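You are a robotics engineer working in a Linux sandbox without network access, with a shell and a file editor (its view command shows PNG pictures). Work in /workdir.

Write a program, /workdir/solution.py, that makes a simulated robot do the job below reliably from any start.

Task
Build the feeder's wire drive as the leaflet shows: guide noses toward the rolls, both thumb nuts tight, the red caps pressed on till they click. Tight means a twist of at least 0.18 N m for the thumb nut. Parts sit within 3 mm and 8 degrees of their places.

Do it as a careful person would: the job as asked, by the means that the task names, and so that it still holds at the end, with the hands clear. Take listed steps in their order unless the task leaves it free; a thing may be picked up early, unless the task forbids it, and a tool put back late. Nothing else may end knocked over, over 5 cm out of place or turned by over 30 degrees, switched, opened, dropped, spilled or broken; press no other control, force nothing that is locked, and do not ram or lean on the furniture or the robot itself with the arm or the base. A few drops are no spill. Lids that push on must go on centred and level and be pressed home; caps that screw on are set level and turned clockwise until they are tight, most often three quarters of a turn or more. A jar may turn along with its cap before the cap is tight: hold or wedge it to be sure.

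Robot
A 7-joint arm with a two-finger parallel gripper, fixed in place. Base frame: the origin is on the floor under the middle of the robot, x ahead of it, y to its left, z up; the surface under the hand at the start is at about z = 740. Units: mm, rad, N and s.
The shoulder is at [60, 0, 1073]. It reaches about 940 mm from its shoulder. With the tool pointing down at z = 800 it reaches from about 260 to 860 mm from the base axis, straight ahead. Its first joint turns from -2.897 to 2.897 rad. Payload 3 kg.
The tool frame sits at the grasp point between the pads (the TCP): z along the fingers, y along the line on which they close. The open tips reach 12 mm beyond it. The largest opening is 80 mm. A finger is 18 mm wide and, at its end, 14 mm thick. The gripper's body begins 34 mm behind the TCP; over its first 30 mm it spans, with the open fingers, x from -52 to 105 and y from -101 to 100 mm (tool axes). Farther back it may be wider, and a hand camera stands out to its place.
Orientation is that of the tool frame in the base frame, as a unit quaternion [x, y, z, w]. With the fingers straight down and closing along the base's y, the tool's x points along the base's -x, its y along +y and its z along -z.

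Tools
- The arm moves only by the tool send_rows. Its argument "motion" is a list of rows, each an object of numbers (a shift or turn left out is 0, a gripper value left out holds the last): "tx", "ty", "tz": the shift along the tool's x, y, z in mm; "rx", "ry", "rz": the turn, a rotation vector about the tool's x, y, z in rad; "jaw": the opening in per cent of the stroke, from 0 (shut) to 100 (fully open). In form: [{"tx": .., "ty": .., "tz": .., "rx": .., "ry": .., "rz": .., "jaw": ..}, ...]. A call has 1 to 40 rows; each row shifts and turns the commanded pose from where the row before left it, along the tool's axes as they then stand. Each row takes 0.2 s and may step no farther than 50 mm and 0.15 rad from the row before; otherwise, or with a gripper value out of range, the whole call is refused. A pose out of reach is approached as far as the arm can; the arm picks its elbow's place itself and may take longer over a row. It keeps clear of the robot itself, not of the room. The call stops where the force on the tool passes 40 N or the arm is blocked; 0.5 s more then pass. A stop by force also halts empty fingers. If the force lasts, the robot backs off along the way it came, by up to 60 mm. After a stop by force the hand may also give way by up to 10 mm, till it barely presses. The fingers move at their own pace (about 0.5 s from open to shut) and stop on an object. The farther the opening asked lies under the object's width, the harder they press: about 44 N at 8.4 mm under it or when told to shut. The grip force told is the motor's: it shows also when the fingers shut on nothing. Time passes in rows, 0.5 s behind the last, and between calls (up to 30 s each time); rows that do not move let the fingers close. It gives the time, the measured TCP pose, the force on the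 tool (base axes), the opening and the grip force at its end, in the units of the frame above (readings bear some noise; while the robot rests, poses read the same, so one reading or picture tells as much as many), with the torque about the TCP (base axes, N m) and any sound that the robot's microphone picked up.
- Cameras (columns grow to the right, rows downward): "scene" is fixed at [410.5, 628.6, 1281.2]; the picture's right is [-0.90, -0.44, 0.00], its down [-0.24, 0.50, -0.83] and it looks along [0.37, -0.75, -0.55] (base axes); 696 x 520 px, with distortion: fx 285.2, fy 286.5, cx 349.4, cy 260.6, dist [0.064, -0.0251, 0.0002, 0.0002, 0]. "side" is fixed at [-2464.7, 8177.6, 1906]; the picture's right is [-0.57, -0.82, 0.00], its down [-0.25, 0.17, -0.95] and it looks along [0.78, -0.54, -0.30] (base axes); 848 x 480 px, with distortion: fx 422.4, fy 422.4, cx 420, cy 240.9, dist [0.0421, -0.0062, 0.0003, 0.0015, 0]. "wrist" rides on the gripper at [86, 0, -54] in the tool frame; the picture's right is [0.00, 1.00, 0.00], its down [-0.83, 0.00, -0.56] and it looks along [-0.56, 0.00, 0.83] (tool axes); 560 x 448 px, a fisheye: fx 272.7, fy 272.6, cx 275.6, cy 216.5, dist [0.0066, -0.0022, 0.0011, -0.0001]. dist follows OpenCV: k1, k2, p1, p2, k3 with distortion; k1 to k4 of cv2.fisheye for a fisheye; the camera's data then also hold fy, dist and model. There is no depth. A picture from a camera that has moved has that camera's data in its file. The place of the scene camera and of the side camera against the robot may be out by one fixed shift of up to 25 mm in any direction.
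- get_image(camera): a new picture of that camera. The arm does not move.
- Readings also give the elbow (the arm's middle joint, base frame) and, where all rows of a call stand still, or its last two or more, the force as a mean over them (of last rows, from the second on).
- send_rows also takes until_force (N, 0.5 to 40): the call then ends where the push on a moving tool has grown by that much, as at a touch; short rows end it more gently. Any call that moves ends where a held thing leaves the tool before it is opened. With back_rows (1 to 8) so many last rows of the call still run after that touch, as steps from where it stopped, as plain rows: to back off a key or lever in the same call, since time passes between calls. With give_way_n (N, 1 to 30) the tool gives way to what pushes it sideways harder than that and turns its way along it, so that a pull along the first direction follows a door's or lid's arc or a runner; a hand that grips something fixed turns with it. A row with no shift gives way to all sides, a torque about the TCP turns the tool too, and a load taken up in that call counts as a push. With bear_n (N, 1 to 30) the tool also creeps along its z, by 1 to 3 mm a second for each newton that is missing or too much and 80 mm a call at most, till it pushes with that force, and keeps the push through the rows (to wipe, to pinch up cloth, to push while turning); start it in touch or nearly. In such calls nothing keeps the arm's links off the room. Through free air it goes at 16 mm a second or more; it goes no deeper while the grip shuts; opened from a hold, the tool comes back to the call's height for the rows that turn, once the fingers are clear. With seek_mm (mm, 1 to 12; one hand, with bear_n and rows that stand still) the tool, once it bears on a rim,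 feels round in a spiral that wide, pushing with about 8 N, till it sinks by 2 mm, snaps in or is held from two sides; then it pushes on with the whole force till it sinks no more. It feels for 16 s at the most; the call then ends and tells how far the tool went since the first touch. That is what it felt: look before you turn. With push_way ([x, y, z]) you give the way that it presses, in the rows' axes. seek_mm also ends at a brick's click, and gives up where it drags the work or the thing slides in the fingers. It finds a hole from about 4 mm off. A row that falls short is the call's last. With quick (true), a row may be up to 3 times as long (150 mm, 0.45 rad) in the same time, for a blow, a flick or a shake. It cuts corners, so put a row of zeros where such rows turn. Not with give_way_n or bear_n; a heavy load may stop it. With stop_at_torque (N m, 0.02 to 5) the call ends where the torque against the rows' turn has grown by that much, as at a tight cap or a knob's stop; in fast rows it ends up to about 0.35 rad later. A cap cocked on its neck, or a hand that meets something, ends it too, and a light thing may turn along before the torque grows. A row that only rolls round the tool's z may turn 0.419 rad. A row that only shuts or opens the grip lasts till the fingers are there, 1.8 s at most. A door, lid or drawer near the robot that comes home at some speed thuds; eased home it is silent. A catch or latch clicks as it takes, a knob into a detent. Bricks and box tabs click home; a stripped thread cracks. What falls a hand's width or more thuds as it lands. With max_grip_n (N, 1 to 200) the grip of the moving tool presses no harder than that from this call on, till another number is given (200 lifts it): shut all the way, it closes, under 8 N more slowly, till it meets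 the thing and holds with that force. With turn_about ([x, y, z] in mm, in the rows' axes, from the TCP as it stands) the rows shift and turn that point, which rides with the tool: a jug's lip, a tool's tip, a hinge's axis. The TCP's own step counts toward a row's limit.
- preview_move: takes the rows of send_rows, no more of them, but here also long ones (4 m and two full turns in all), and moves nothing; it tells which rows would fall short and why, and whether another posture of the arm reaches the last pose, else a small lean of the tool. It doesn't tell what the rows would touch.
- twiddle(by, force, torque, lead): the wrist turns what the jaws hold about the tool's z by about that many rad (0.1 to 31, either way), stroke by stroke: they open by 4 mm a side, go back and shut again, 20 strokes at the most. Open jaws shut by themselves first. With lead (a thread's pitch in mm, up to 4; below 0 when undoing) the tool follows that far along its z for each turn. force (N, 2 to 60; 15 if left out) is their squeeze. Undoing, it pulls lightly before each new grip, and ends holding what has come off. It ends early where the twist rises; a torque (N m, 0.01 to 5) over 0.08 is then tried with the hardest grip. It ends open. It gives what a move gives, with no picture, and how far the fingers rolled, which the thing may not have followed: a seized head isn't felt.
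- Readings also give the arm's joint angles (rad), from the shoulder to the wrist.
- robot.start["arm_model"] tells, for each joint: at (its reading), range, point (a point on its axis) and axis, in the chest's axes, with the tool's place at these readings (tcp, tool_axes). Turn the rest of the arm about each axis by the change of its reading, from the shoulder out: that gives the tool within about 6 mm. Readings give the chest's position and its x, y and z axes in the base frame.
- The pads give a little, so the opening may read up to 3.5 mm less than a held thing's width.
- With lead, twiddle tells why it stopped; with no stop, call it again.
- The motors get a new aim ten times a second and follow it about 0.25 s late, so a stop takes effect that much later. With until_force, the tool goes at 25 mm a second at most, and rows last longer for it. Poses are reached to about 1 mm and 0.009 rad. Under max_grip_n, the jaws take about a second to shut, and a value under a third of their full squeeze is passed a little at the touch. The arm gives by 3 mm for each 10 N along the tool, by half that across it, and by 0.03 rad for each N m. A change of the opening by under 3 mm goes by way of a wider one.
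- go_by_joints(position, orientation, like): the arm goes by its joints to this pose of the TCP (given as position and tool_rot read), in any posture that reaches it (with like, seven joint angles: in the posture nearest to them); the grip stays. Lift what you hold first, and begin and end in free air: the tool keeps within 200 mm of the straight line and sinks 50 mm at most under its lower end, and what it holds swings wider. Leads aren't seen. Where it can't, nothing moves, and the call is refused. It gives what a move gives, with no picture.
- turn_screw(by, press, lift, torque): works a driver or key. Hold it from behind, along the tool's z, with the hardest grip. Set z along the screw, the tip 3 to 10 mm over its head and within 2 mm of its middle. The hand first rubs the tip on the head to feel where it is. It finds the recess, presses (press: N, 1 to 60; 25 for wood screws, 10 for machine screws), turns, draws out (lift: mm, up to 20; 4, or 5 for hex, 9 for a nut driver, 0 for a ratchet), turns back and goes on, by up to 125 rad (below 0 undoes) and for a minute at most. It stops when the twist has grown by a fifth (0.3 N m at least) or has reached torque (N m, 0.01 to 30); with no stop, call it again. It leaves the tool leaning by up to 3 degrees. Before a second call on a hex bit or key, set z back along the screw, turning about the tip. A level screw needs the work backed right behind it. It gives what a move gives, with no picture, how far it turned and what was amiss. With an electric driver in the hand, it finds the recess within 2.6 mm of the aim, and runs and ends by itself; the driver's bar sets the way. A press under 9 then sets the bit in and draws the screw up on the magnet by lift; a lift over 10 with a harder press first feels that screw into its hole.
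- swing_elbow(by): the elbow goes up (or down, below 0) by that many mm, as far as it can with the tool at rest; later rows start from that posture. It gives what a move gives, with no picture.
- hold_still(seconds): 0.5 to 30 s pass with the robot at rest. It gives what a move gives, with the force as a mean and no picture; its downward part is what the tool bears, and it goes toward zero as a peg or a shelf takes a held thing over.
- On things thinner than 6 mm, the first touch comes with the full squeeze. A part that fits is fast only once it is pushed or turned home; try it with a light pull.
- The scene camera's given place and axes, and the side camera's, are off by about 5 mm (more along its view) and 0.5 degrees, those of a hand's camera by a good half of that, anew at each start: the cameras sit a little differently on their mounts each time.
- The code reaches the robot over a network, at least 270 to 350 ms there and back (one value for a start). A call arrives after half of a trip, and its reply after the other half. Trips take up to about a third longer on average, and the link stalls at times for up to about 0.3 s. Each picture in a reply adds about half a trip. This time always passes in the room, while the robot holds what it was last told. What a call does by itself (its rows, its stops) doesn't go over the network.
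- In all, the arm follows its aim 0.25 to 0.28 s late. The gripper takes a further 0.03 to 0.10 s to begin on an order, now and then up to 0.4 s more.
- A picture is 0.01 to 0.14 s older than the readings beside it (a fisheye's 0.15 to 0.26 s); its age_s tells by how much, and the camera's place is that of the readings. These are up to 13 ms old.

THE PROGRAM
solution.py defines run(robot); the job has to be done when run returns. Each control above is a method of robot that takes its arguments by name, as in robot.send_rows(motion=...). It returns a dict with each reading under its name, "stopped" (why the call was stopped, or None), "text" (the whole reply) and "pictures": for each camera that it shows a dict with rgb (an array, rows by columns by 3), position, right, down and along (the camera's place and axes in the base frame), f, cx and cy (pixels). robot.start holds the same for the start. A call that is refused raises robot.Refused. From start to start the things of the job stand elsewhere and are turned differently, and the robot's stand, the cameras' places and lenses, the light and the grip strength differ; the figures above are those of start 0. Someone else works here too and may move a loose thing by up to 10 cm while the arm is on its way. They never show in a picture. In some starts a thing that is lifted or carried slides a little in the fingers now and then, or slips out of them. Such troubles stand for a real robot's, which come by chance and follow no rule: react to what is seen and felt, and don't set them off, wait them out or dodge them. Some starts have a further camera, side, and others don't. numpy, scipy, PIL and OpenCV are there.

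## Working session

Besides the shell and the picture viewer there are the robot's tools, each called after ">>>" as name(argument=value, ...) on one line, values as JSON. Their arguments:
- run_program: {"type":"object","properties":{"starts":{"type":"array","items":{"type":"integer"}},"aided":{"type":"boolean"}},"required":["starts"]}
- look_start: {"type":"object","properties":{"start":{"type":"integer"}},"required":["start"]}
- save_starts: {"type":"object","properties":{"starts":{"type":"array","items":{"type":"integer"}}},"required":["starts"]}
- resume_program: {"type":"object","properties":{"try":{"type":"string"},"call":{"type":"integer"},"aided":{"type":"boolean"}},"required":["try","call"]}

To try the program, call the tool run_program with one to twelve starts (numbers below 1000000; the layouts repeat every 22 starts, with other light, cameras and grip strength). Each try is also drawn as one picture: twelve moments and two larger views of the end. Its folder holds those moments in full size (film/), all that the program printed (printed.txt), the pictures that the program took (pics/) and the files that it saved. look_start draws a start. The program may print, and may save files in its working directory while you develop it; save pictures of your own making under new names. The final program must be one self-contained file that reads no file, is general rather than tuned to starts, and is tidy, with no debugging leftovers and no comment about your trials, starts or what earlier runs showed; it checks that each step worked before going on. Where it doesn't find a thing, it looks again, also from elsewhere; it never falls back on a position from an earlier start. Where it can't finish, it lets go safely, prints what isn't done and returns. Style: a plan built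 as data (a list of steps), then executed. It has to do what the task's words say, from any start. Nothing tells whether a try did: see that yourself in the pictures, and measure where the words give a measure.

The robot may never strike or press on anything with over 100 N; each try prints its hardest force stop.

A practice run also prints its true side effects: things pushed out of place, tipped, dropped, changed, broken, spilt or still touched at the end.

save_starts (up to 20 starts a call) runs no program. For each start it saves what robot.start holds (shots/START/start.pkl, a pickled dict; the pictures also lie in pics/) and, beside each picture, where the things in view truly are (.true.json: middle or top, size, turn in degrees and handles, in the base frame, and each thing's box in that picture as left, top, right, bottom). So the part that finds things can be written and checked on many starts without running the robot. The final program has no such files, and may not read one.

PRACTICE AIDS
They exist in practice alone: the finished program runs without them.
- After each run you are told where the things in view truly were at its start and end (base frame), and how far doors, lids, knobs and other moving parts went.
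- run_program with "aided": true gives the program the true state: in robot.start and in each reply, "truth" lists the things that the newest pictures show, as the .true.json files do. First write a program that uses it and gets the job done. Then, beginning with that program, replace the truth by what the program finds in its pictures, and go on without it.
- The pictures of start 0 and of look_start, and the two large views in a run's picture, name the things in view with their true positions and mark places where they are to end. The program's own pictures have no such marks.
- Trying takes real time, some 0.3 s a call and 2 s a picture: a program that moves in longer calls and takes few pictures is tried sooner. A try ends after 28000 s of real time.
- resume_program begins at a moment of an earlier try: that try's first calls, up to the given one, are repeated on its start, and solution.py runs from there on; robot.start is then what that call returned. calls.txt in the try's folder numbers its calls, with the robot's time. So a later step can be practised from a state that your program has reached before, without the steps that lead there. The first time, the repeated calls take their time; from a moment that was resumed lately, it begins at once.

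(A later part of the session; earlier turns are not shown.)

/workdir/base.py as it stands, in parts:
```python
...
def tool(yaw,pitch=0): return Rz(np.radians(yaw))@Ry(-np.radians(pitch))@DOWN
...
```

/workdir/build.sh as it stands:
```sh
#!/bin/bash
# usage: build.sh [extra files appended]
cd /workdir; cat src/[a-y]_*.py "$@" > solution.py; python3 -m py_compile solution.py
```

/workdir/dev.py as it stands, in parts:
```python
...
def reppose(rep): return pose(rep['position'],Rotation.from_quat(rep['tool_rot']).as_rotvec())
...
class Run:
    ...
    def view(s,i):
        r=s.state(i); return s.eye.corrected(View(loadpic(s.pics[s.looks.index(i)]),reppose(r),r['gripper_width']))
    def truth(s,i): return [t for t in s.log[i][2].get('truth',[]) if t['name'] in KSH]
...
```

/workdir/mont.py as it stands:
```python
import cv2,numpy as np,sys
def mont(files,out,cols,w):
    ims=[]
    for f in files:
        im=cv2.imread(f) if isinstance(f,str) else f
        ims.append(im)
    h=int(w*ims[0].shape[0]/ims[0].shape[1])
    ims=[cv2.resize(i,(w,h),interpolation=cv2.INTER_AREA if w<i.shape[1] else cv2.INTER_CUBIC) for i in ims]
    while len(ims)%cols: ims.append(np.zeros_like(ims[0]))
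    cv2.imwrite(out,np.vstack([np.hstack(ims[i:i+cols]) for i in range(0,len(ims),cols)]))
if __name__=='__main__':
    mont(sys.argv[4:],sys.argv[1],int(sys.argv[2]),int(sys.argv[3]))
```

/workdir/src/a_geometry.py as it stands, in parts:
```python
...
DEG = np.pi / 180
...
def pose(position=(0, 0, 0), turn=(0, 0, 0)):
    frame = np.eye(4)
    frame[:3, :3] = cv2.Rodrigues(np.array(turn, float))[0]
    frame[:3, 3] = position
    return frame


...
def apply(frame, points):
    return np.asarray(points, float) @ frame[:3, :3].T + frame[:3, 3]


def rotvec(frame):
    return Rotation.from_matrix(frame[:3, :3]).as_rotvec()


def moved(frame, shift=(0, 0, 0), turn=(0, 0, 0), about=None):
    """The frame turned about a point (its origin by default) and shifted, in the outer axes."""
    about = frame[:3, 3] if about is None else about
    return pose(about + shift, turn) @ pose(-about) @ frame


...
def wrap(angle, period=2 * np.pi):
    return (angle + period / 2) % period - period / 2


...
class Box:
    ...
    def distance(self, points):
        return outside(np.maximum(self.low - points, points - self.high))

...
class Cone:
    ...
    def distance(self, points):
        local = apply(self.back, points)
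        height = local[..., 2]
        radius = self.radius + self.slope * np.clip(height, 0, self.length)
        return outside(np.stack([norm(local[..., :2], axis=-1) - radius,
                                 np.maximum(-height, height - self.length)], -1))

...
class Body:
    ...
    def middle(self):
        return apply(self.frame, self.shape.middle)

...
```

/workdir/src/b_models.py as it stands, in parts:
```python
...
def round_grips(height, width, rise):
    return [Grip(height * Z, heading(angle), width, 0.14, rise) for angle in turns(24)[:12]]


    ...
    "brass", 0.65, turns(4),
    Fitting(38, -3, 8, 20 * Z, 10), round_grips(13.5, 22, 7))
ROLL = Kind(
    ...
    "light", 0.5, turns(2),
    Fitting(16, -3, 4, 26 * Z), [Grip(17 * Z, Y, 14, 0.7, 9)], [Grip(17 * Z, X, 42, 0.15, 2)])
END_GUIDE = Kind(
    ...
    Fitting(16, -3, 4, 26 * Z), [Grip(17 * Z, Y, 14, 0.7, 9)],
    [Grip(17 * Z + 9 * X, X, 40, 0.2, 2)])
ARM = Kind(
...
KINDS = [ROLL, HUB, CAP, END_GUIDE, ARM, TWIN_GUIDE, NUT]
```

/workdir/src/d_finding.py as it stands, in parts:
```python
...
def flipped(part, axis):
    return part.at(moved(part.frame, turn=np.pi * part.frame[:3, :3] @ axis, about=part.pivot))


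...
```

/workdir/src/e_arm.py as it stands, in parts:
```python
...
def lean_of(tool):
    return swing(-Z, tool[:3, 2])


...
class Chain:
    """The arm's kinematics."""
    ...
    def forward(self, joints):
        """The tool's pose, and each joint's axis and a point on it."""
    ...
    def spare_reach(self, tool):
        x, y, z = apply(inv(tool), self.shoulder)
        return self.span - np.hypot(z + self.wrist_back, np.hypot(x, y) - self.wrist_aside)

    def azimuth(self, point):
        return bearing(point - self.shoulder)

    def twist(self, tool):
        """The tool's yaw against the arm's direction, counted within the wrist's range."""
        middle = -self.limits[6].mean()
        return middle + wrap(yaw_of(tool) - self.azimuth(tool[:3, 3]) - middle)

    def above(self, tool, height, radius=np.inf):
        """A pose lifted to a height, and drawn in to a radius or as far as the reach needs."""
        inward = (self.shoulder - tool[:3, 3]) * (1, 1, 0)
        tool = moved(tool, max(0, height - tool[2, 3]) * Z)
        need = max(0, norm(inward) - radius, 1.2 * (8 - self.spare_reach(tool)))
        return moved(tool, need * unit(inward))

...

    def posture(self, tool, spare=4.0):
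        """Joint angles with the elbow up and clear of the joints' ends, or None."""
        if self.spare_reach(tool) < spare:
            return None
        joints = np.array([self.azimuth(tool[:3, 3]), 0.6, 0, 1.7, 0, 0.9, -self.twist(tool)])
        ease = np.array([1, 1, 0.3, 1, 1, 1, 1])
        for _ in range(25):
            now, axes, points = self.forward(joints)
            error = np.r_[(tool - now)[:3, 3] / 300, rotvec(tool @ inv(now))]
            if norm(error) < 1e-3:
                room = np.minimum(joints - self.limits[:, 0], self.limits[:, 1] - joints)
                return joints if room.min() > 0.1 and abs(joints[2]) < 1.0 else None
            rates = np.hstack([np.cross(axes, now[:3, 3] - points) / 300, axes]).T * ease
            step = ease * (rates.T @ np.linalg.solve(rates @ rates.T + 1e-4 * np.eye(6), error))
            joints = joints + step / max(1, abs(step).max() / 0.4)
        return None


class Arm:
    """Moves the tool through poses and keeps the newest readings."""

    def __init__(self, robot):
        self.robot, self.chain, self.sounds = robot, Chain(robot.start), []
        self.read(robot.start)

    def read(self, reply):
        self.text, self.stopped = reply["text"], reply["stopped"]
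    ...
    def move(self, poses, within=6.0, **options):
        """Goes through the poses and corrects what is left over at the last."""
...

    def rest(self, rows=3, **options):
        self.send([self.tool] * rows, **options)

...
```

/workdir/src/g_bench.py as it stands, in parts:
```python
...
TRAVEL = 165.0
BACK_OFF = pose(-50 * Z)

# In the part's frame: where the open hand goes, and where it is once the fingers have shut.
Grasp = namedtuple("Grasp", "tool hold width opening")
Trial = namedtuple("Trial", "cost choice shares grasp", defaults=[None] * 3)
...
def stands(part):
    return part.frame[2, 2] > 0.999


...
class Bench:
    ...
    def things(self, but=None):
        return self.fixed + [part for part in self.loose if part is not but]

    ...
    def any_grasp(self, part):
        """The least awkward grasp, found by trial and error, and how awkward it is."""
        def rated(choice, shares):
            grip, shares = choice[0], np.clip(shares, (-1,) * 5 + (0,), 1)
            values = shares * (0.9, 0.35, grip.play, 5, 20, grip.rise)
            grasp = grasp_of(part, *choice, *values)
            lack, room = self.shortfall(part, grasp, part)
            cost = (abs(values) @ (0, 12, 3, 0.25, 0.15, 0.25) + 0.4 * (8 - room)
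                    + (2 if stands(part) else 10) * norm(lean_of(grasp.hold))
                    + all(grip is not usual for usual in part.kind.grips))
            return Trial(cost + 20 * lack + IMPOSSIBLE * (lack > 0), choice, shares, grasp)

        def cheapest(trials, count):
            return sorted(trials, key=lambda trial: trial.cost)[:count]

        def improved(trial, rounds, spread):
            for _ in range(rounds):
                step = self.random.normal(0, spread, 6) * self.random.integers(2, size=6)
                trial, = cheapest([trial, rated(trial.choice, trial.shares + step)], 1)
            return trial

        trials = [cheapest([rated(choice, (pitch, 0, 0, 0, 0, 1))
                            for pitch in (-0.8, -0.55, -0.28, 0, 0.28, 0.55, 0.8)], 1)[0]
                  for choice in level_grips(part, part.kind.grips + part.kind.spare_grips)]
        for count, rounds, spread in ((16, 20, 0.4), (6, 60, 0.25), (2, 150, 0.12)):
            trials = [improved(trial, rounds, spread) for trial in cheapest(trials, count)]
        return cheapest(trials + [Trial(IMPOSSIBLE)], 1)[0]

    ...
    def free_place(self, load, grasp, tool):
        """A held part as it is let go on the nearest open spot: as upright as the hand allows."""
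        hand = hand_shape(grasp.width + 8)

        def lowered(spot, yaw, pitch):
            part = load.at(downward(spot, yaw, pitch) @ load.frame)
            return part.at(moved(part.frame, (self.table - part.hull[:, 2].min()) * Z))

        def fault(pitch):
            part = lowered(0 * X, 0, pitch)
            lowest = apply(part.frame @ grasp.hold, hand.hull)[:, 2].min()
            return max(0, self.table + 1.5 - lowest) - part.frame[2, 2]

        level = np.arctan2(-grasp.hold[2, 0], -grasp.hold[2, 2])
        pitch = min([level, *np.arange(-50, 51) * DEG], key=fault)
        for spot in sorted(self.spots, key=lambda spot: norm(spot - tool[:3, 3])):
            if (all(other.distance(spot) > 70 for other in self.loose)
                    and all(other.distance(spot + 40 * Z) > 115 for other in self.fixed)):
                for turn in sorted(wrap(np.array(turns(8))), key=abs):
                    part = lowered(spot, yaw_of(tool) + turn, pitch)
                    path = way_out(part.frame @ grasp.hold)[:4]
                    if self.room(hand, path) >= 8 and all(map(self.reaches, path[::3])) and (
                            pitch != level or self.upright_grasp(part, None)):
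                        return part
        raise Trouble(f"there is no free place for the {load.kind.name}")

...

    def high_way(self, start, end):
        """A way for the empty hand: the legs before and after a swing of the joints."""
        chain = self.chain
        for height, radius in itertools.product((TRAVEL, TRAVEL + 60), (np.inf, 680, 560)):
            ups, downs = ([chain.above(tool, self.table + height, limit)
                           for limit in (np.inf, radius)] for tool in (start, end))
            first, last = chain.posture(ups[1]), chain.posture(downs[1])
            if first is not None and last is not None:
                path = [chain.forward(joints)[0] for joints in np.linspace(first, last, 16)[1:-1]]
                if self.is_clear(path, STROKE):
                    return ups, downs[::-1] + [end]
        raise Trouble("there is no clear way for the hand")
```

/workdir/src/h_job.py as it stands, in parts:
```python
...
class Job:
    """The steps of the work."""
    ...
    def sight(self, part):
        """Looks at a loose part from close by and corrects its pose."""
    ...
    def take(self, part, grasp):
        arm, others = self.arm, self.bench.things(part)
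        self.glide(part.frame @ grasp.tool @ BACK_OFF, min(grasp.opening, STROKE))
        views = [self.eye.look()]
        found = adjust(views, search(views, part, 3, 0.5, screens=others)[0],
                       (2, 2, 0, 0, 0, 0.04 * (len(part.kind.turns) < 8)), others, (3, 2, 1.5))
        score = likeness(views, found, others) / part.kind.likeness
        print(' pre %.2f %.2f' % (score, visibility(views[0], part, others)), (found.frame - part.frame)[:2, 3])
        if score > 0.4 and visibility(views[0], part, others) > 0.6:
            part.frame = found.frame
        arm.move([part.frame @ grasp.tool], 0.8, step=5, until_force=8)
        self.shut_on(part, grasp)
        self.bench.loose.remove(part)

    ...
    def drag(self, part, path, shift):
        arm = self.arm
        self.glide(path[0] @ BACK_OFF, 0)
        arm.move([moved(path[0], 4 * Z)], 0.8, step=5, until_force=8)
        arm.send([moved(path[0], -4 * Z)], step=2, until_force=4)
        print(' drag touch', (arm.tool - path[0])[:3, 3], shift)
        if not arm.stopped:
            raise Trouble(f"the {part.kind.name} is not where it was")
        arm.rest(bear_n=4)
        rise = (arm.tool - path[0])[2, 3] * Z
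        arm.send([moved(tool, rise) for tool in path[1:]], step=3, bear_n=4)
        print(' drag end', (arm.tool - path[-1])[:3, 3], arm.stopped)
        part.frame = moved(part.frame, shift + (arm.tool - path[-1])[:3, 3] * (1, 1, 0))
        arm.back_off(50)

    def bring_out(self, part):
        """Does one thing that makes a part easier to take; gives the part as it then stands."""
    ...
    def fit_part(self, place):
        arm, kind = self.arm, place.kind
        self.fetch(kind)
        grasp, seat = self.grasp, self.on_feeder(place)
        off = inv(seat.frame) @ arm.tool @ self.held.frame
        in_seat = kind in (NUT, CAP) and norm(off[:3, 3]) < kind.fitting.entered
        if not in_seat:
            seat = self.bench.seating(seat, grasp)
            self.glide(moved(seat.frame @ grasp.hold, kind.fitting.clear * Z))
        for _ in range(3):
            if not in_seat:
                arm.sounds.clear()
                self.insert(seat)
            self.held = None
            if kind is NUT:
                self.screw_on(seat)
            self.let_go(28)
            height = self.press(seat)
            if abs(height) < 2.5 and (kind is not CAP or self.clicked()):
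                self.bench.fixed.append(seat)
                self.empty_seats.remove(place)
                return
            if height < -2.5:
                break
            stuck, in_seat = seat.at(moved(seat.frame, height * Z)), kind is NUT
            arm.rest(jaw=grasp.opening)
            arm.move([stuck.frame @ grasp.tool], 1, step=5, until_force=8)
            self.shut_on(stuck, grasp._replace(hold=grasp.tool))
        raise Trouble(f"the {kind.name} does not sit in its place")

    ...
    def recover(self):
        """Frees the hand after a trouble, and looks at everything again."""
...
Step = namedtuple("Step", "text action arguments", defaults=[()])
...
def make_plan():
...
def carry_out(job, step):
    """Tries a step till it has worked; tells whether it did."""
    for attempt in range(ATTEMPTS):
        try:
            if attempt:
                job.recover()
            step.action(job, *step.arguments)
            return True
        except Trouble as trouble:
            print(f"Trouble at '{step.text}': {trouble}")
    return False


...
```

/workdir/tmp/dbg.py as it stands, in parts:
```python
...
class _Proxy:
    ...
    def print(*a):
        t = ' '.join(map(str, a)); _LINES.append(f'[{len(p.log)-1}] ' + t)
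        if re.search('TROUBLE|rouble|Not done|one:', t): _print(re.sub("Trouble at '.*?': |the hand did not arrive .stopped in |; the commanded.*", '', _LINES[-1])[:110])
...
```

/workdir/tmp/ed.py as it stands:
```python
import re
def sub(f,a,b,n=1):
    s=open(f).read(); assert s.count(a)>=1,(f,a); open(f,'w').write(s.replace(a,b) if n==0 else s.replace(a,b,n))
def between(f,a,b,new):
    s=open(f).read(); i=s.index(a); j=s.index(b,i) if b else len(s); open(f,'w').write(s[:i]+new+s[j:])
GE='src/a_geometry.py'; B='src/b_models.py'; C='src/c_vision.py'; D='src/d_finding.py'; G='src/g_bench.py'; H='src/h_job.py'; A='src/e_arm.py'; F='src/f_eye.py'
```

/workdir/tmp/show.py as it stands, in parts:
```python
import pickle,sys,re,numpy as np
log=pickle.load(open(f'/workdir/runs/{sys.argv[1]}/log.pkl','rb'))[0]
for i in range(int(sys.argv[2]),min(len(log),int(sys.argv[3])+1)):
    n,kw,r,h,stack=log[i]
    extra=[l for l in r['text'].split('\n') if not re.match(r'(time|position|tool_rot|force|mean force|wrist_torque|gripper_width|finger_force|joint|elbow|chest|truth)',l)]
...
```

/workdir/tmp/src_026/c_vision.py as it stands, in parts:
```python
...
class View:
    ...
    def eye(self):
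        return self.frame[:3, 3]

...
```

>>> run_program(starts=[11,13,18,19], aided=true)

```text
start 11: the program ran to its end; ended at 2353 s after 946 calls; force stops 0; side effects: none; picture: runs/028_start11/film.png
truly, at the start (base frame, mm): roll hub middle [743.0, 13.0, 750.0], turned 127.0 degrees; drive roll middle [581.0, 266.0, 747.0], turned -126.0 degrees; end guide middle [752.0, -419.0, 753.0], turned -60.0 degrees; pressure arm middle [512.0, -259.0, 754.0], turned 176.0 degrees; roll hub middle [562.0, 8.0, 750.0], turned -22.0 degrees; drive roll middle [730.0, 183.0, 747.0], turned -54.0 degrees; end guide middle [762.0, -117.0, 753.0], turned -108.0 degrees; pressure arm middle [533.0, -100.0, 754.0], turned -170.0 degrees; twin guide middle [659.0, -286.0, 753.0], turned 52.0 degrees; thumb nut middle [806.0, -65.0, 752.0], turned 104.0 degrees; keeper cap middle [711.0, -289.0, 749.0], turned -9.0 degrees; thumb nut middle [423.0, 51.0, 752.0], turned -80.0 degrees; keeper cap middle [442.0, -122.0, 749.0], turned 16.0 degrees
truly, at the end (base frame, mm): roll hub middle [620.0, -36.0, 816.0], turned 90.0 degrees; drive roll middle [620.0, 36.0, 819.0], turned -149.0 degrees; end guide middle [641.0, 72.0, 815.0], turned -90.0 degrees; pressure arm middle [668.0, 37.0, 816.0], turned -91.0 degrees; roll hub middle [620.0, 36.0, 816.0], turned 0.0 degrees; drive roll middle [620.0, -36.0, 819.0], turned -135.0 degrees; end guide middle [641.0, -71.0, 815.0], turned 90.0 degrees; pressure arm middle [667.0, -36.0, 816.0], turned -90.0 degrees; twin guide middle [641.0, 0.0, 815.0], turned 91.0 degrees; thumb nut middle [620.0, -36.0, 838.0], turned 100.0 degrees; keeper cap middle [685.0, 56.0, 841.0], turned 21.0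 degrees; thumb nut middle [619.0, 36.0, 838.0], turned -109.0 degrees; keeper cap middle [685.0, -56.0, 841.0], turned 31.0 degrees; leaflet middle [942.0, 20.0, 873.0], turned -90.0 degrees
[46] the fingers missed the end guide
[130] injected 1/17
[240] injected 5/15
[351] injected 10/12
[491] injected 13/17
[527] the hand has no room at the twin guide
[665] injected 10/32
[857] injected 4/16
[946] Done: all parts are seated, both thumb nuts are tight and both caps have clicked.

start 13: the program ran to its end; ended at 2936 s after 1191 calls; force stops 1, the hardest at 40 N; side effects: none; picture: runs/028_start13/film.png
truly, at the start (base frame, mm): roll hub middle [831.0, 366.0, 750.0], turned 110.0 degrees; drive roll middle [762.0, 276.0, 747.0], turned 101.0 degrees; end guide middle [786.0, -178.0, 753.0], turned 9.0 degrees; pressure arm middle [552.0, -36.0, 754.0], turned 129.0 degrees; roll hub middle [523.0, 362.0, 750.0], turned 51.0 degrees; drive roll middle [642.0, 265.0, 747.0], turned 155.0 degrees; end guide middle [862.0, -167.0, 753.0], turned 82.0 degrees; pressure arm middle [658.0, -196.0, 754.0], turned -44.0 degrees; twin guide middle [433.0, -189.0, 753.0], turned -79.0 degrees; thumb nut middle [809.0, 136.0, 752.0], turned 56.0 degrees; keeper cap middle [634.0, -389.0, 749.0], turned 68.0 degrees; thumb nut middle [752.0, 161.0, 752.0], turned 43.0 degrees; keeper cap middle [433.0, -23.0, 749.0], turned -154.0 degrees
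truly, at the end (base frame, mm): drive roll middle [621.0, -36.0, 819.0], turned 86.0 degrees; end guide middle [786.0, -178.0, 753.0], turned 9.0 degrees; pressure arm middle [522.0, -208.0, 754.0], turned 129.0 degrees; drive roll middle [620.0, 36.0, 819.0], turned -122.0 degrees; end guide middle [590.0, -447.0, 753.0], turned 79.0 degrees; pressure arm middle [656.0, -269.0, 754.0], turned -43.0 degrees; twin guide middle [318.0, -430.0, 747.0], turned -16.0 degrees; thumb nut middle [620.0, -36.0, 838.0], turned 29.0 degrees; keeper cap middle [634.0, -389.0, 749.0], turned 68.0 degrees; thumb nut middle [619.0, 36.0, 838.0], turned -146.0 degrees
[110] injected 2/18
[208] injected 7/15
[316] injected 3/12
[449] injected 20/28
[493] the hand has no room at the twin guide
[520] the hand has no room at the twin guide
[609] row 11: the force on the tool passed its limit at 40 N (the readings are from after the stop)
[787] the twin guide could not be brought into the open
[961] the twin guide could not be brought into the open
[1141] the twin guide could not be brought into the open
[1189] row 18: the held thing left the tool
[1191] Not done: set the twin guide into its pocket; take the hand clear; set the right end guide into its poc

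start 18: the program ran to its end; ended at 2369 s after 980 calls; force stops 0; side effects: none; picture: runs/028_start18/film.png
truly, at the start (base frame, mm): roll hub middle [474.0, -68.0, 750.0], turned -81.0 degrees; drive roll middle [777.0, -201.0, 747.0], turned -159.0 degrees; end guide middle [762.0, -97.0, 753.0], turned -93.0 degrees; pressure arm middle [414.0, -398.0, 754.0], turned 153.0 degrees; roll hub middle [381.0, -29.0, 750.0], turned 37.0 degrees; drive roll middle [546.0, -165.0, 747.0], turned 103.0 degrees; end guide middle [650.0, -418.0, 753.0], turned -59.0 degrees; pressure arm middle [720.0, -519.0, 754.0], turned -59.0 degrees; twin guide middle [546.0, -251.0, 753.0], turned -67.0 degrees; thumb nut middle [904.0, 90.0, 752.0], turned -118.0 degrees; thumb nut middle [746.0, 44.0, 752.0], turned -13.0 degrees; keeper cap middle [667.0, -342.0, 749.0], turned -116.0 degrees
truly, at the end (base frame, mm): roll hub middle [620.0, -236.0, 816.0], turned -89.0 degrees; drive roll middle [620.0, -165.0, 819.0], turned 110.0 degrees; end guide middle [640.0, -130.0, 815.0], turned -89.0 degrees; pressure arm middle [668.0, -237.0, 816.0], turned -90.0 degrees; roll hub middle [620.0, -164.0, 816.0], turned 0.0 degrees; drive roll middle [621.0, -236.0, 819.0], turned 121.0 degrees; end guide middle [640.0, -272.0, 815.0], turned 90.0 degrees; pressure arm middle [668.0, -164.0, 816.0], turned -89.0 degrees; twin guide middle [641.0, -200.0, 815.0], turned -90.0 degrees; thumb nut middle [620.0, -164.0, 838.0], turned -141.0 degrees; keeper cap middle [685.0, -144.0, 840.0], turned 158.0 degrees; thumb nut middle [619.0, -236.0, 838.0], turned -49.0 degrees; keeper cap middle [685.0, -256.0, 840.0], turned -38.0 degrees; leaflet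 middle [958.0, -180.0, 873.0], turned -88.0 degrees
[133] row 11: the force on the tool changed by as much as was asked
[190] injected 13/15
[264] injected 16/33
[377] the fingers missed the drive roll
[494] injected 12/21
[604] injected 2/13
[715] injected 8/22
[837] injected 8/14
[980] Done: all parts are seated, both thumb nuts are tight and both caps have clicked.

start 19: the program ran to its end; ended at 2177 s after 859 calls; force stops 0; side effects: none; picture: runs/028_start19/film.png
truly, at the start (base frame, mm): roll hub middle [430.0, 627.0, 750.0], turned 31.0 degrees; drive roll middle [229.0, 667.0, 747.0], turned 6.0 degrees; end guide middle [471.0, 308.0, 753.0], turned -103.0 degrees; pressure arm middle [554.0, 154.0, 754.0], turned 67.0 degrees; roll hub middle [410.0, 435.0, 750.0], turned -49.0 degrees; drive roll middle [338.0, 694.0, 747.0], turned 94.0 degrees; end guide middle [746.0, 291.0, 753.0], turned 113.0 degrees; pressure arm middle [760.0, 128.0, 754.0], turned 143.0 degrees; twin guide middle [670.0, 365.0, 753.0], turned 29.0 degrees; thumb nut middle [547.0, 594.0, 752.0], turned -132.0 degrees; keeper cap middle [379.0, 375.0, 749.0], turned 73.0 degrees; thumb nut middle [310.0, 405.0, 752.0], turned 121.0 degrees; keeper cap middle [512.0, 375.0, 749.0], turned 117.0 degrees
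truly, at the end (base frame, mm): roll hub middle [484.0, 464.0, 816.0], turned 46.0 degrees; drive roll middle [484.0, 464.0, 819.0], turned -20.0 degrees; end guide middle [473.0, 504.0, 815.0], turned -45.0 degrees; pressure arm middle [568.0, 447.0, 816.0], turned -45.0 degrees; roll hub middle [535.0, 413.0, 816.0], turned -45.0 degrees; drive roll middle [535.0, 413.0, 819.0], turned 76.0 degrees; end guide middle [574.0, 402.0, 815.0], turned 135.0 degrees; pressure arm middle [518.0, 498.0, 816.0], turned -45.0 degrees; twin guide middle [523.0, 452.0, 815.0], turned 135.0 degrees; thumb nut middle [534.0, 413.0, 838.0], turned -79.0 degrees; keeper cap middle [595.0, 445.0, 840.0], turned 73.0 degrees; thumb nut middle [483.0, 464.0, 838.0], turned 87.0 degrees; keeper cap middle [516.0, 524.0, 841.0], turned 167.0 degrees; leaflet middle [745.0, 621.0, 873.0], turned -47.0 degrees
[41] the roll hub is not where it was
[84] the fingers missed the roll hub
[179] injected 9/11
[276] injected 13/19
[383] injected 8/12
[503] injected 9/19
[599] injected 14/24
[728] injected 7/40
[859] Done: all parts are seated, both thumb nuts are tight and both caps have clicked.
```

```bash
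cd /workdir; cat > tmp/rng.sh <<'E'
awk -v a=$2 -v b=$3 '{n=substr($1,2)+0; if(n>=a&&n<=b)print}' /workdir/runs/$1/dbg.txt | grep -v "stray\|twiddle" | cut -c1-110; echo
E
bash tmp/rng.sh 028_start13 449 700; for s in 11 18 19; do grep -h "tilt [1-9]" runs/028_start$s/dbg.txt | awk '{printf "%s%s:%s ",$1,$6,$NF}'; echo; done; python3 tmp/show.py 028_start13 603 610 | cut -c1-150; python3 tmp/show.py 028_start13 652 662 | cut -c1-150
```

```text
[449] Trouble at 'set the twin guide into its pocket': injected 20/28
[474] survey 6 of 7 373
[478]  sight 0.67 0.50 twin guide [14.  -3.9 24.1] tilt 145
[478]  bring out 100 None
[480]  sight 0.84 0.96 end guide [-0.2  0.4  0. ] tilt 0
[482]  pre 0.91 1.00 [-0.5 -1.5]
[493]  sight 0.83 0.61 twin guide [ 2.3  2.2 -7.4] tilt 47
[493]  bring out 100 None
[493] Trouble at 'set the twin guide into its pocket': the hand has no room at the twin guide
[516] survey 6 of 7 338
[520]  sight 0.73 0.68 twin guide [11.3 -2.5 14.8] tilt 23
[520]  bring out 100 None
[520] Trouble at 'set the twin guide into its pocket': the hand has no room at the twin guide
[543] survey 6 of 7 348
[553]  sight 1.07 0.84 twin guide [ 3.7 -0.1  1.4] tilt 84
[553]  bring out 20.86394012201872 [-0.3  0.1 -0.7  0.3 -0.3  0.7]
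[555]  pre 1.05 1.00 [-0.4  0.2]
[579]  sight 1.00 0.84 twin guide [6.6 0.4 1. ] tilt 88
[579]  bring out 16.40263496534652 [-0.1 -0.1  0.   0.   0.   1. ]
[581]  pre 1.13 1.00 [ 0.4 -0.2]
[606]  sight 1.06 0.88 twin guide [ 7.5 -3.8  1.9] tilt 92
[606]  bring out 17.348484001974935 [0.  0.  0.  0.  0.  0.9]
[608]  pre 0.95 1.00 [-0.2  0.2]
[609] Trouble at 'set the twin guide into its pocket': the hand did not arrive (stopped in row 11: the force o
[634] survey 6 of 7 369
[651]  sight 1.05 0.82 twin guide [1.7 1.5 0.3] tilt 91
[651]  bring out 17.56298521910018 [ 0.   0.1 -0.   0.  -0.   1. ]
[653]  pre 0.96 1.00 [ 0.4 -0.7]
[677]  sight 1.01 0.82 twin guide [ 8.3 -6.2  1.9] tilt 90
[677]  bring out 17.261742191748 [-0.  0. -0.  0.  0.  1.]
[679]  pre 0.73 1.00 [ 0.7 -0.5]

[394]nut:88 [527]guide:179 [559]guide:179 [584]guide:179 [609]guide:44 
[542]nut:91 [880]cap:179 [906]cap:90 
[224]hub:20 [672]guide:90 
603 1616.0 send_r move/send/call {'motion': 2} [383.1, -286.2, 905.1] [0.6, 0.3, -1.1] 80.1  
604 1618.9 go_by_ tour/swing_to/call {} [390.2, -282.6, 904.8] [-1.0, 0.2, -0.1] 80.1  
605 1620.5 send_r move/send/call {'motion': 3} [387.4, -282.3, 870.4] [0.4, -0.1, -0.8] 80.1  
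606 None get_im sight/tour/look {} None None None  
607 1629.0 send_r move/send/call {'motion': 5} [386.9, -277.9, 807.6] [-0.4, -0.5, 0.8] 52.0  
608 None get_im bring_out/take/look {} None None None  
609 1632.9 send_r move/send/call {'motion': 11, 'until_force': 8} [385.6, -278.3, 752.9] [0.2, -0.2, 1.5] 52.0  stops so far: 1, the hardest at 40 N |
610 1634.7 send_r back_off/send/call {'motion': 4} [384.6, -278.5, 803.2] [0.2, -0.5, 0.4] 52.0  stops so far: 1, the hardest at 40 N
652 1733.8 send_r move/send/call {'motion': 5} [387.4, -275.1, 803.9] [0.2, 0.9, -0.1] 52.0  stops so far: 1, the hardest at 40 N
653 None get_im bring_out/take/look {} None None None  
654 1737.5 send_r move/send/call {'motion': 11, 'until_force': 8} [386.2, -281.0, 755.0] [0.4, -0.6, 0.2] 52.0  stops so far: 1, the hardest at 40 N
655 1738.6 send_r move/send/call {'motion': 1, 'until_force': 8} [385.4, -278.5, 754.2] [0.9, -0.2, 0.9] 52.0  stops so far: 1, the hardest at 40 N
656 1739.8 send_r move/send/call {'motion': 1, 'until_force': 8} [387.4, -278.9, 754.3] [-0.4, -0.2, -0.8] 52.0  stops so far: 1, the hardest at 40 N
657 1741.8 send_r rest/send/call {'motion': 3} [387.7, -279.0, 754.5] [0.2, -0.1, -0.4] 41.2  stops so far: 1, the hardest at 40 N
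658 1745.5 send_r move/send/call {'motion': 14} [369.5, -338.8, 775.2] [0.2, -1.6, -0.4] 41.2  stops so far: 1, the hardest at 40 N
659 1748.1 send_r put_down/send/call {'motion': 7, 'until_force': 4} [364.9, -339.7, 760.9] [0.7, 1.0, 0.5] 41.2  stops so far: 1, the hardest at 40 N
660 1749.8 send_r rest/send/call {'motion': 3} [364.9, -339.7, 760.9] [0.3, 0.1, 0.1] 49.1  stops so far: 1, the hardest at 40 N
661 1751.5 send_r back_off/send/call {'motion': 4} [394.9, -360.3, 792.6] [-0.5, -0.7, -1.0] 49.1  stops so far: 1, the hardest at 40 N
662 1753.3 send_r move/send/call {'motion': 4} [395.9, -362.2, 906.9] [0.4, 0.2, -0.1] 49.1  stops so far: 1, the hardest at 40 N
```

```bash
cd /workdir && python3 - <<'E'
exec(open('tmp/ed.py').read())
sub(B,'42, 0.15, 2)','42, 0.15, 3.5)'); sub(B,'40, 0.2, 2)','40, 0.2, 3.5)')
sub(A,'def between(','''def pitch_of(tool):
    return np.arctan2(-tool[2, 0], -tool[2, 2])


def between(''')
sub(G,'np.arctan2(-grasp.hold[2, 0], -grasp.hold[2, 2])','pitch_of(grasp.hold)')
between(G,'            cost = (abs(values)','            return Trial(cost','''            spare = all(grip is not usual for usual in part.kind.grips)
            cost = abs(values) @ (0, 12, 3, 0.25, 0.15, 0.25) + 0.4 * (8 - room)
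            if stands(part):
                cost += 2 * abs(pitch_of(grasp.hold)) + spare
            else:
                cost += 10 * abs(wrap(pitch_of(grasp.hold) - EASIEST_PITCH))
                cost += 2 * spare * part.frame[2, 2]
''')
sub(G,'''BACK_OFF = pose(-50 * Z)
''','''BACK_OFF = pose(-50 * Z)
# Close to the table, the hand can pitch equally far either way from here.
EASIEST_PITCH = -9 * DEG
''')
sub(G,'''        """The least awkward grasp, found by trial and error, and how awkward it is."""''','''        """The least awkward grasp that a random search finds. Of a tipped part, that is one by
        which it can be set down as nearly upright as may be."""''')
sub(A,'''    def rest(self''','''    def approach(self, target):
        """Goes to a pose along the fingers, slowly at the end, and stops at any touch."""
        poses = [target @ pose(-back * Z) for back in (4, 2, 0)]
        self.move(poses, 0.8, step=5, until_force=8)

    def rest(self''')
sub(H,'arm.move([part.frame @ grasp.tool], 0.8, step=5, until_force=8)','arm.approach(part.frame @ grasp.tool)')
sub(H,'arm.move([moved(path[0], 4 * Z)], 0.8, step=5, until_force=8)','arm.approach(moved(path[0], 4 * Z))')
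sub(H,'arm.move([stuck.frame @ grasp.tool], 1, step=5, until_force=8)','arm.approach(stuck.frame @ grasp.tool)')
E
cat > tmp/tip.py <<'E'

def run(robot):
    plan = make_plan(); job = Job(robot, [seat for step in plan for seat in step.arguments])
    for step in plan[:3]: carry_out(job, step)
    b = job.bench; twice = int(b.loose[0].middle[1]) % 2
    for n, k in enumerate(KINDS):
        try:
            p = max((p for p in b.loose if p.kind is k), key=lambda p: min(o.distance(p.middle) for o in b.things(p)) - abs(norm(p.middle[:2]) - 600) / 3)
            job.upset_kinds.add(k.name)
            for _ in range(1 + (n + twice) % 2):
                job.sight(p); p.frame = flipped(p, X).frame; p = job.bring_out(p); p.frame = flipped(p, X).frame
        except Trouble as e:
            print('Trouble tipping', e); job.recover()
        print('TIPPED', k.name)
        def right(job):
            for p in [p for p in b.loose if p.kind is k]:
                for _ in range(4):
                    job.sight(p)
                    if stands(p): break
                    p = job.bring_out(p)
                else: print('Trouble: not righted', k.name)
        carry_out(job, Step('right', right))
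E
./build.sh tmp/tip.py tmp/dbg.py
```

```text
(no output)
```

>>> run_program(starts=[20,21,0], aided=true)

```text
start 20: the program ran to its end; ended at 2412 s after 1029 calls; force stops 0; side effects: none; picture: runs/029_start20/film.png
truly, at the start (base frame, mm): roll hub middle [660.0, 250.0, 750.0], turned 158.0 degrees; drive roll middle [602.0, 342.0, 747.0], turned 61.0 degrees; end guide middle [740.0, 105.0, 753.0], turned 34.0 degrees; pressure arm middle [630.0, -220.0, 754.0], turned -94.0 degrees; roll hub middle [392.0, 166.0, 750.0], turned -39.0 degrees; drive roll middle [526.0, -72.0, 747.0], turned 156.0 degrees; end guide middle [548.0, -10.0, 753.0], turned 169.0 degrees; pressure arm middle [681.0, -362.0, 754.0], turned 158.0 degrees; twin guide middle [676.0, -151.0, 753.0], turned -168.0 degrees; thumb nut middle [910.0, 165.0, 752.0], turned 47.0 degrees; keeper cap middle [762.0, -99.0, 749.0], turned 74.0 degrees; thumb nut middle [546.0, 49.0, 752.0], turned 49.0 degrees; keeper cap middle [768.0, -7.0, 749.0], turned 2.0 degrees
truly, at the end (base frame, mm): 
[314] Trouble tipping the keeper cap has slipped
[602] Trouble: not righted end guide
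[813] row 10: the held thing left the tool
[953] Trouble: not righted twin guide

start 21: the program ran to its end; ended at 2009 s after 828 calls; force stops 0; side effects: none; picture: runs/029_start21/film.png
truly, at the start (base frame, mm): roll hub middle [360.0, -391.0, 750.0], turned -10.0 degrees; drive roll middle [485.0, -274.0, 747.0], turned -156.0 degrees; end guide middle [310.0, -433.0, 753.0], turned 167.0 degrees; pressure arm middle [585.0, -471.0, 754.0], turned 176.0 degrees; roll hub middle [673.0, -391.0, 750.0], turned -9.0 degrees; drive roll middle [425.0, -314.0, 747.0], turned 122.0 degrees; end guide middle [329.0, -522.0, 753.0], turned -172.0 degrees; pressure arm middle [101.0, -515.0, 754.0], turned -52.0 degrees; twin guide middle [151.0, -569.0, 753.0], turned 14.0 degrees; thumb nut middle [597.0, -174.0, 752.0], turned -90.0 degrees; keeper cap middle [221.0, -417.0, 749.0], turned 82.0 degrees; thumb nut middle [707.0, -184.0, 752.0], turned -49.0 degrees; keeper cap middle [358.0, -581.0, 749.0], turned -31.0 degrees
truly, at the end (base frame, mm): roll hub middle [233.0, -504.0, 750.0], turned -10.0 degrees; drive roll middle [433.0, -223.0, 747.0], turned -156.0 degrees; end guide middle [310.0, -433.0, 753.0], turned 167.0 degrees; pressure arm middle [690.0, -260.0, 754.0], turned 167.0 degrees; roll hub middle [673.0, -391.0, 750.0], turned -9.0 degrees; drive roll middle [516.0, -161.0, 747.0], turned 174.0 degrees; end guide middle [263.0, -633.0, 747.0], turned 140.0 degrees; pressure arm middle [-42.0, -543.0, 754.0], turned -25.0 degrees; twin guide middle [103.0, -665.0, 753.0], turned 102.0 degrees; thumb nut middle [593.0, -97.0, 752.0], turned -101.0 degrees; keeper cap middle [152.0, -421.0, 749.0],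 turned 82.0 degrees; thumb nut middle [707.0, -184.0, 752.0], turned -49.0 degrees; keeper cap middle [362.0, -639.0, 749.0], turned -40.0 degrees
[505] Trouble: not righted end guide
[743] Trouble: not righted twin guide

start 0: the program ran to its end; ended at 634 s after 275 calls; force stops 0; side effects: none; picture: runs/029_start0/film.png
truly, at the start (base frame, mm): roll hub middle [653.0, 278.0, 750.0], turned 0.0 degrees; drive roll middle [597.0, 0.0, 747.0], turned -134.0 degrees; end guide middle [593.0, -157.0, 753.0], turned 167.0 degrees; pressure arm middle [537.0, -305.0, 754.0], turned 76.0 degrees; roll hub middle [724.0, 151.0, 750.0], turned -52.0 degrees; drive roll middle [546.0, 372.0, 747.0], turned 148.0 degrees; end guide middle [838.0, -70.0, 753.0], turned 24.0 degrees; pressure arm middle [575.0, -417.0, 754.0], turned 48.0 degrees; twin guide middle [408.0, -115.0, 753.0], turned 46.0 degrees; thumb nut middle [794.0, 217.0, 752.0], turned -159.0 degrees; keeper cap middle [821.0, -3.0, 749.0], turned 179.0 degrees; thumb nut middle [581.0, 127.0, 752.0], turned -138.0 degrees; keeper cap middle [517.0, -44.0, 749.0], turned 139.0 degrees
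truly, at the end (base frame, mm): roll hub middle [653.0, 278.0, 750.0], turned 0.0 degrees; drive roll middle [518.0, 40.0, 747.0], turned -134.0 degrees; end guide middle [537.0, -199.0, 753.0], turned 166.0 degrees; pressure arm middle [537.0, -305.0, 754.0], turned 76.0 degrees; roll hub middle [558.0, 220.0, 750.0], turned 14.0 degrees; drive roll middle [620.0, 395.0, 747.0], turned -109.0 degrees; end guide middle [838.0, -70.0, 753.0], turned 24.0 degrees; pressure arm middle [575.0, -417.0, 754.0], turned 48.0 degrees; twin guide middle [408.0, -115.0, 753.0], turned 46.0 degrees; thumb nut middle [794.0, 217.0, 752.0], turned -159.0 degrees; keeper cap middle [821.0, -3.0, 749.0], turned 179.0 degrees; thumb nut middle [581.0, 127.0, 752.0], turned -138.0 degrees; keeper cap middle [517.0, -44.0, 749.0], turned 139.0 degrees
[75] row 12: the held thing left the tool
[273] there is no clear way for the hand
[274] there is no clear way for the hand
[275] there is no clear way for the hand
[275] there is no clear way for the hand
[275] there is no clear way for the hand
[275] there is no clear way for the hand
[275] there is no clear way for the hand
[275] there is no clear way for the hand
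[275] Trouble tipping there is no clear way for the hand
ey()
    ~~~~~~~~~~~^^
  File "solution.py", line 1393, in survey
    views, self.close_views = (self.close_views or self.tour_feeder()) + self.tour_table(), []
                                                   ~~~~~~~~~~~~~~~~^^
  File "solution.py", line 1344, in tour_feeder
    return self.tour(self.eye.facing(centre, ahead + yaw * DEG, pitch * DEG, far, lead * DEG)
           ~~~~~~~~~^^^^^^^^^^^^^^^^^^^^^^^^^^^^^^^^^^^^^^^^^^^^^^^^^^^^^^^^^^^^^^^^^^^^^^^^^
                     for yaw, pitch, far, lead in ROUND_TOUR)
                     ^^^^^^^^^^^^^^^^^^^^^^^^^^^^^^^^^^^^^^^^
  File "solution.py", line 1332, in tour
    before, after = self.bench.high_way(arm.tool, tool)
                    ~~~~~~~~~~~~~~~~~~~^^^^^^^^^^^^^^^^
  File "solution.py", line 1288, in high_way
    raise Trouble("there is no clear way for the hand")
<run_path>.Trouble: there is no clear way for the hand
```

```bash
cd /workdir && cat > tmp/t7.py <<'E'
exec(open('/workdir/dev.py').read())
import sys
for name in sys.argv[1:]:
    r=Run(name); last=None
    for l in open(r.dir+'/dbg.txt'):
        m=re.match(r'\[(\d+)\]',l)
        if not m: continue
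        i=int(m[1])
        if ' sight' in l and i in r.looks:
            kn=' '.join(l.split()[4:6]); v=r.view(i); aim=apply(v.frame,(0,25,185))
            ts=[t for t in r.truth(i) if t['name']==kn]; t=min(ts,key=lambda t:norm(t['centre']-aim))['tilt'] if ts else '?'
            if kn!=last: print('\n',kn,end=': '); last=kn
            e=int(l.split()[-1]); print(f'[{i}]{e}'+(f'(true {t})' if t=='?' or abs(t-e)>8 else ''),end=' ')
        elif 'bring out' in l: print('p'+l.split('[')[-1].split()[0],end=' ')
        elif 'TIPPED' in l: print('|',end=' ')
    print()
E
python3 tmp/t7.py 029_start20 029_start21; python3 tmp/show.py 029_start0 269 275 j| cut -c1-190
```

```text
 thumb nut: [39]0 p0.2 
 end guide: [52]0 p0.2 
 keeper cap: [64]0 p-0.1 
 end guide: [77]0 p0.4 
 keeper cap: [91]0 p-0.3 
 twin guide: [104]0 p0.1 
 drive roll: [132]0 p0.6 | [158]0 [174]90 p0.6 [199]0(true ?) 
 roll hub: [215]0(true ?) p215] 
 end guide: [219]0(true ?) 
 roll hub: [245]0(true ?) p245] 
 end guide: [249]0(true ?) | 
 roll hub: [274]0(true ?) [290]0(true ?) 
 keeper cap: [307]0(true ?) p0.7 | [363]0(true ?) [379]178(true ?) p0.6 [403]95(true ?) p0.5 [430]0(true ?) 
 end guide: [447]0(true ?) p0.5 [472]89(true ?) p0.3 | [499]0(true ?) [516]180(true ?) p-1. [541]89(true ?) p0.2 [567]89(true ?) p-0.3 [592]89(true ?) p-0.3 
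 pressure arm: [619]0(true ?) p-1. | [645]0(true ?) [661]90(true ?) p1. [687]0(true ?) 
 twin guide: [703]0(true ?) p0.6 [730]90(true ?) p0.3 | [756]179(true ?) p0.6 [781]90(true ?) p0.3 [807]90(true ?) p-1. [868]90(true ?) p0.3 [892]90(true ?) p0.3 [918]90(true ?) p0. [943]89(true ?) p0.6 
 thumb nut: [970]0(true ?) p0.7 | [988]0(true ?) [1003]90(true ?) p-1. [1029]0(true ?) 

 roll hub: [43]0 p-0.1 
 drive roll: [58]0 p-0.1 
 pressure arm: [72]0 p-0.2 
 drive roll: [96]0 p0.5 | [122]0 [138]90 p-1. [163]0 
 roll hub: [180]0 p180] 
 keeper cap: [184]0 
 roll hub: [211]0 p211] 
 end guide: [215]0 | 
 roll hub: [241]0 [257]0 
 keeper cap: [273]0 p0.6 | [298]0 [314]91 p-0.9 [339]0 
 end guide: [355]0 p0.6 [380]89 p0.2 | [405]0 [421]179 p0.6 [447]88 p0.2 [472]88 p0.1 [497]88 p0.3 
 pressure arm: [521]0 p0.7 | [549]0 [566]90 p1. [591]0 
 twin guide: [607]0 p0.6 [632]89 p0.2 | [657]179 p0.6 [682]90 p0.3 [708]90 p0.3 [733]89 p0.6 
 thumb nut: [759]0 p0.7 | [785]0 [801]91 p-1. [828]0 
269 623.4 send_r rest/send/call {'motion': 3} [556.9, 220.0, 760.0] [1.4, 0.9, 1.6] 20.8 [0.7, 0.6, -0.3, 2.2, 0.4, 0.4, 1.7] 
270 625.3 send_r move/send/call {'motion': 5} [557.4, 220.2, 773.2] [0.0, -0.3, -0.4] 20.8 [0.7, 0.6, -0.3, 2.2, 0.4, 0.4, 1.7] 
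271 627.8 send_r put_down/send/call {'motion': 7, 'until_force': 4} [557.7, 219.8, 760.1] [-0.3, -0.3, 0.5] 20.8 [0.7, 0.6, -0.3, 2.2, 0.4, 0.4, 1.7] stopped in row 7: the force on the tool 
272 629.2 send_r rest/send/call {'motion': 3} [557.7, 219.8, 760.1] [0.7, -0.3, 0.5] 28.6 [0.7, 0.6, -0.3, 2.2, 0.4, 0.4, 1.7] 
273 630.8 send_r back_off/send/call {'motion': 4} [556.2, 219.5, 810.9] [0.6, 0.1, -0.6] 28.6 [0.8, 0.5, -0.4, 2.2, 0.4, 0.5, 1.7] 
274 632.5 send_r back_off/send/call {'motion': 4} [557.4, 217.6, 859.8] [-0.1, 0.3, -0.5] 28.6 [0.8, 0.4, -0.4, 2.2, 0.3, 0.6, 1.8] 
275 634.2 send_r back_off/send/call {'motion': 4} [556.7, 218.4, 909.3] [-0.3, 0.1, 0.2] 28.6 [0.9, 0.2, -0.5, 2.2, 0.2, 0.7, 1.9] 
```

```bash
cd /workdir && bash tmp/rng.sh 029_start0 225 273; cat > tmp/t8.py <<'E'
exec(open('/workdir/dev.py').read())
r=Run('029_start0'); ch=Chain(r.log[0][2]); print(ch.limits.T)
for i in (273,275):
    t=reppose(r.log[i][2]); print(lean_of(t),ch.twist(t),ch.posture(t),ch.posture(ch.above(t,905)),ch.posture(ch.above(t,965)), np.linalg.det(t))
E
python3 tmp/t8.py
```

```text
[226]  pre 0.63 1.00 [ 0.5 -0.1]
[248]  sight 1.12 0.99 roll hub [-0. -0.  0.] tilt 0
[248]  bring out 100 None
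[264]  sight 1.14 0.99 roll hub [-0.7 -0.3  0. ] tilt 0
[266]  pre 0.67 1.00 [ 0.4 -0. ]
[273] TIPPED roll hub
[273] Trouble at 'right': there is no clear way for the hand

[[-2.86 -1.73 -2.86  0.1  -2.86 -0.58 -3.65]
 [ 2.86  1.73  2.86  3.04  2.86  3.12  2.08]]
[ 0.01 -0.    0.  ] -1.9955982737435276 None None None 0.9999999999999999
[ 0.01 -0.    0.  ] -1.993371325958119 None None None 0.9999999999999999
```

```bash
cd /workdir && python3 - <<'E'
exec(open('tmp/ed.py').read())
between(A,'    def posture','class Arm','''    def solve(self, tool, joints):
        """Joint angles near the given ones that reach a pose, or None."""
        ease = np.array([1, 1, 0.3, 1, 1, 1, 1])
        for _ in range(25):
            now, axes, points = self.forward(joints)
            error = np.r_[(tool - now)[:3, 3] / 300, rotvec(tool @ inv(now))]
            if norm(error) < 1e-3:
                return joints
            rates = np.hstack([np.cross(axes, now[:3, 3] - points) / 300, axes]).T * ease
            step = ease * (rates.T @ np.linalg.solve(rates @ rates.T + 1e-4 * np.eye(6), error))
            joints = joints + step / max(1, abs(step).max() / 0.4)
        return None

    def posture(self, tool, spare=4.0):
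        """Joint angles with the elbow up and clear of the joints' ends, or None."""
        usual = np.array([self.azimuth(tool[:3, 3]), 0.6, 0, 1.7, 0, 0.9, -self.twist(tool)])
        joints = self.solve(tool, usual) if self.spare_reach(tool) >= spare else None
        if joints is None:
            return None
        room = np.minimum(joints - self.limits[:, 0], self.limits[:, 1] - joints)
        return joints if room.min() > 0.1 and abs(joints[2]) < 1.0 else None


''')
sub(G,'def high_way(self, start, end)','def high_way(self, start, joints, end)')
sub(G,'chain.posture(ups[1]), chain','chain.solve(ups[1], joints), chain')
sub(G,'[chain.forward(joints)[0] for joints in','[chain.forward(angles)[0] for angles in')
sub(H,'high_way(arm.tool, tool)','high_way(arm.tool, arm.joints, tool)')
sub(G,'''        trials = [cheapest([rated(choice, (pitch, 0, 0, 0, 0, 1))
                            for pitch in (-0.8, -0.55, -0.28, 0, 0.28, 0.55, 0.8)], 1)[0]
''','''        seeds = [(pitch, 0, 0, -np.sign(pitch) * shallow, 0, 1)
                 for pitch in (-0.8, -0.55, -0.28, 0, 0.28, 0.55, 0.8) for shallow in (0, 0.7)]
        trials = [cheapest([rated(choice, seed) for seed in seeds], 1)[0]
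''')
sub(B,'round_grips(13.5, 22, 7))','round_grips(13.5, 22, 7), round_grips(4, 34, 2))')
sub(H,'''        except Trouble as trouble:
            print(f"Trouble''','''        except (Trouble, ValueError, cv2.error) as trouble:
            print(f"Trouble''')
E
sed -i 's/for n, k in enumerate(KINDS):/for n, k in enumerate([HUB, END_GUIDE, TWIN_GUIDE, ARM]):/; s/range(1 + (n + twice) % 2)/range(1 + (k is HUB or k is ARM))/' tmp/tip.py; ./build.sh tmp/tip.py tmp/dbg.py
```

```text
(no output)
```

>>> run_program(starts=[21,0], aided=true)

```text
start 21: the program ran to its end; ended at 1339 s after 510 calls; force stops 0; side effects: none; picture: runs/030_start21/film.png
truly, at the start (base frame, mm): roll hub middle [360.0, -391.0, 750.0], turned -10.0 degrees; drive roll middle [485.0, -274.0, 747.0], turned -156.0 degrees; end guide middle [310.0, -433.0, 753.0], turned 167.0 degrees; pressure arm middle [585.0, -471.0, 754.0], turned 176.0 degrees; roll hub middle [673.0, -391.0, 750.0], turned -9.0 degrees; drive roll middle [425.0, -314.0, 747.0], turned 122.0 degrees; end guide middle [329.0, -522.0, 753.0], turned -172.0 degrees; pressure arm middle [101.0, -515.0, 754.0], turned -52.0 degrees; twin guide middle [151.0, -569.0, 753.0], turned 14.0 degrees; thumb nut middle [597.0, -174.0, 752.0], turned -90.0 degrees; keeper cap middle [221.0, -417.0, 749.0], turned 82.0 degrees; thumb nut middle [707.0, -184.0, 752.0], turned -49.0 degrees; keeper cap middle [358.0, -581.0, 749.0], turned -31.0 degrees
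truly, at the end (base frame, mm): roll hub middle [235.0, -503.0, 750.0], turned -10.0 degrees; drive roll middle [433.0, -222.0, 747.0], turned -156.0 degrees; end guide middle [310.0, -433.0, 753.0], turned 167.0 degrees; pressure arm middle [690.0, -258.0, 754.0], turned 166.0 degrees; roll hub middle [673.0, -391.0, 750.0], turned -9.0 degrees; drive roll middle [425.0, -314.0, 747.0], turned 122.0 degrees; end guide middle [275.0, -576.0, 753.0], turned 174.0 degrees; pressure arm middle [-19.0, -516.0, 754.0], turned -10.0 degrees; twin guide middle [116.0, -658.0, 753.0], turned -31.0 degrees; thumb nut middle [597.0, -174.0, 752.0], turned -90.0 degrees; keeper cap middle [221.0, -417.0, 749.0], turned 82.0 degrees; thumb nut middle [707.0, -184.0, 752.0], turned -49.0 degrees; keeper cap middle [358.0, -581.0, 749.0], turned -31.0 degrees
[102] Trouble tipping the fingers missed the roll hub
[296] row 12: the force on the tool changed by as much as was asked

start 0: the program ran to its end; ended at 1077 s after 435 calls; force stops 0; side effects: none; picture: runs/030_start0/film.png
truly, at the start (base frame, mm): roll hub middle [653.0, 278.0, 750.0], turned 0.0 degrees; drive roll middle [597.0, 0.0, 747.0], turned -134.0 degrees; end guide middle [593.0, -157.0, 753.0], turned 167.0 degrees; pressure arm middle [537.0, -305.0, 754.0], turned 76.0 degrees; roll hub middle [724.0, 151.0, 750.0], turned -52.0 degrees; drive roll middle [546.0, 372.0, 747.0], turned 148.0 degrees; end guide middle [838.0, -70.0, 753.0], turned 24.0 degrees; pressure arm middle [575.0, -417.0, 754.0], turned 48.0 degrees; twin guide middle [408.0, -115.0, 753.0], turned 46.0 degrees; thumb nut middle [794.0, 217.0, 752.0], turned -159.0 degrees; keeper cap middle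 [821.0, -3.0, 749.0], turned 179.0 degrees; thumb nut middle [581.0, 127.0, 752.0], turned -138.0 degrees; keeper cap middle [517.0, -44.0, 749.0], turned 139.0 degrees
truly, at the end (base frame, mm): roll hub middle [653.0, 278.0, 750.0], turned 0.0 degrees; drive roll middle [518.0, 40.0, 747.0], turned -134.0 degrees; end guide middle [494.0, -141.0, 753.0], turned 139.0 degrees; pressure arm middle [632.0, -276.0, 754.0], turned 158.0 degrees; roll hub middle [557.0, 219.0, 750.0], turned -7.0 degrees; drive roll middle [546.0, 372.0, 747.0], turned 148.0 degrees; end guide middle [838.0, -70.0, 753.0], turned 24.0 degrees; pressure arm middle [575.0, -417.0, 754.0], turned 48.0 degrees; twin guide middle [435.0, -212.0, 753.0], turned 7.0 degrees; thumb nut middle [794.0, 217.0, 752.0], turned -159.0 degrees; keeper cap middle [821.0, -3.0, 749.0], turned 179.0 degrees; thumb nut middle [581.0, 127.0, 752.0], turned -138.0 degrees; keeper cap middle [517.0, -44.0, 749.0], turned 139.0 degrees
[99] Trouble tipping the fingers missed the roll hub
[339] Trouble tipping row 12: the held thing left the tool
```

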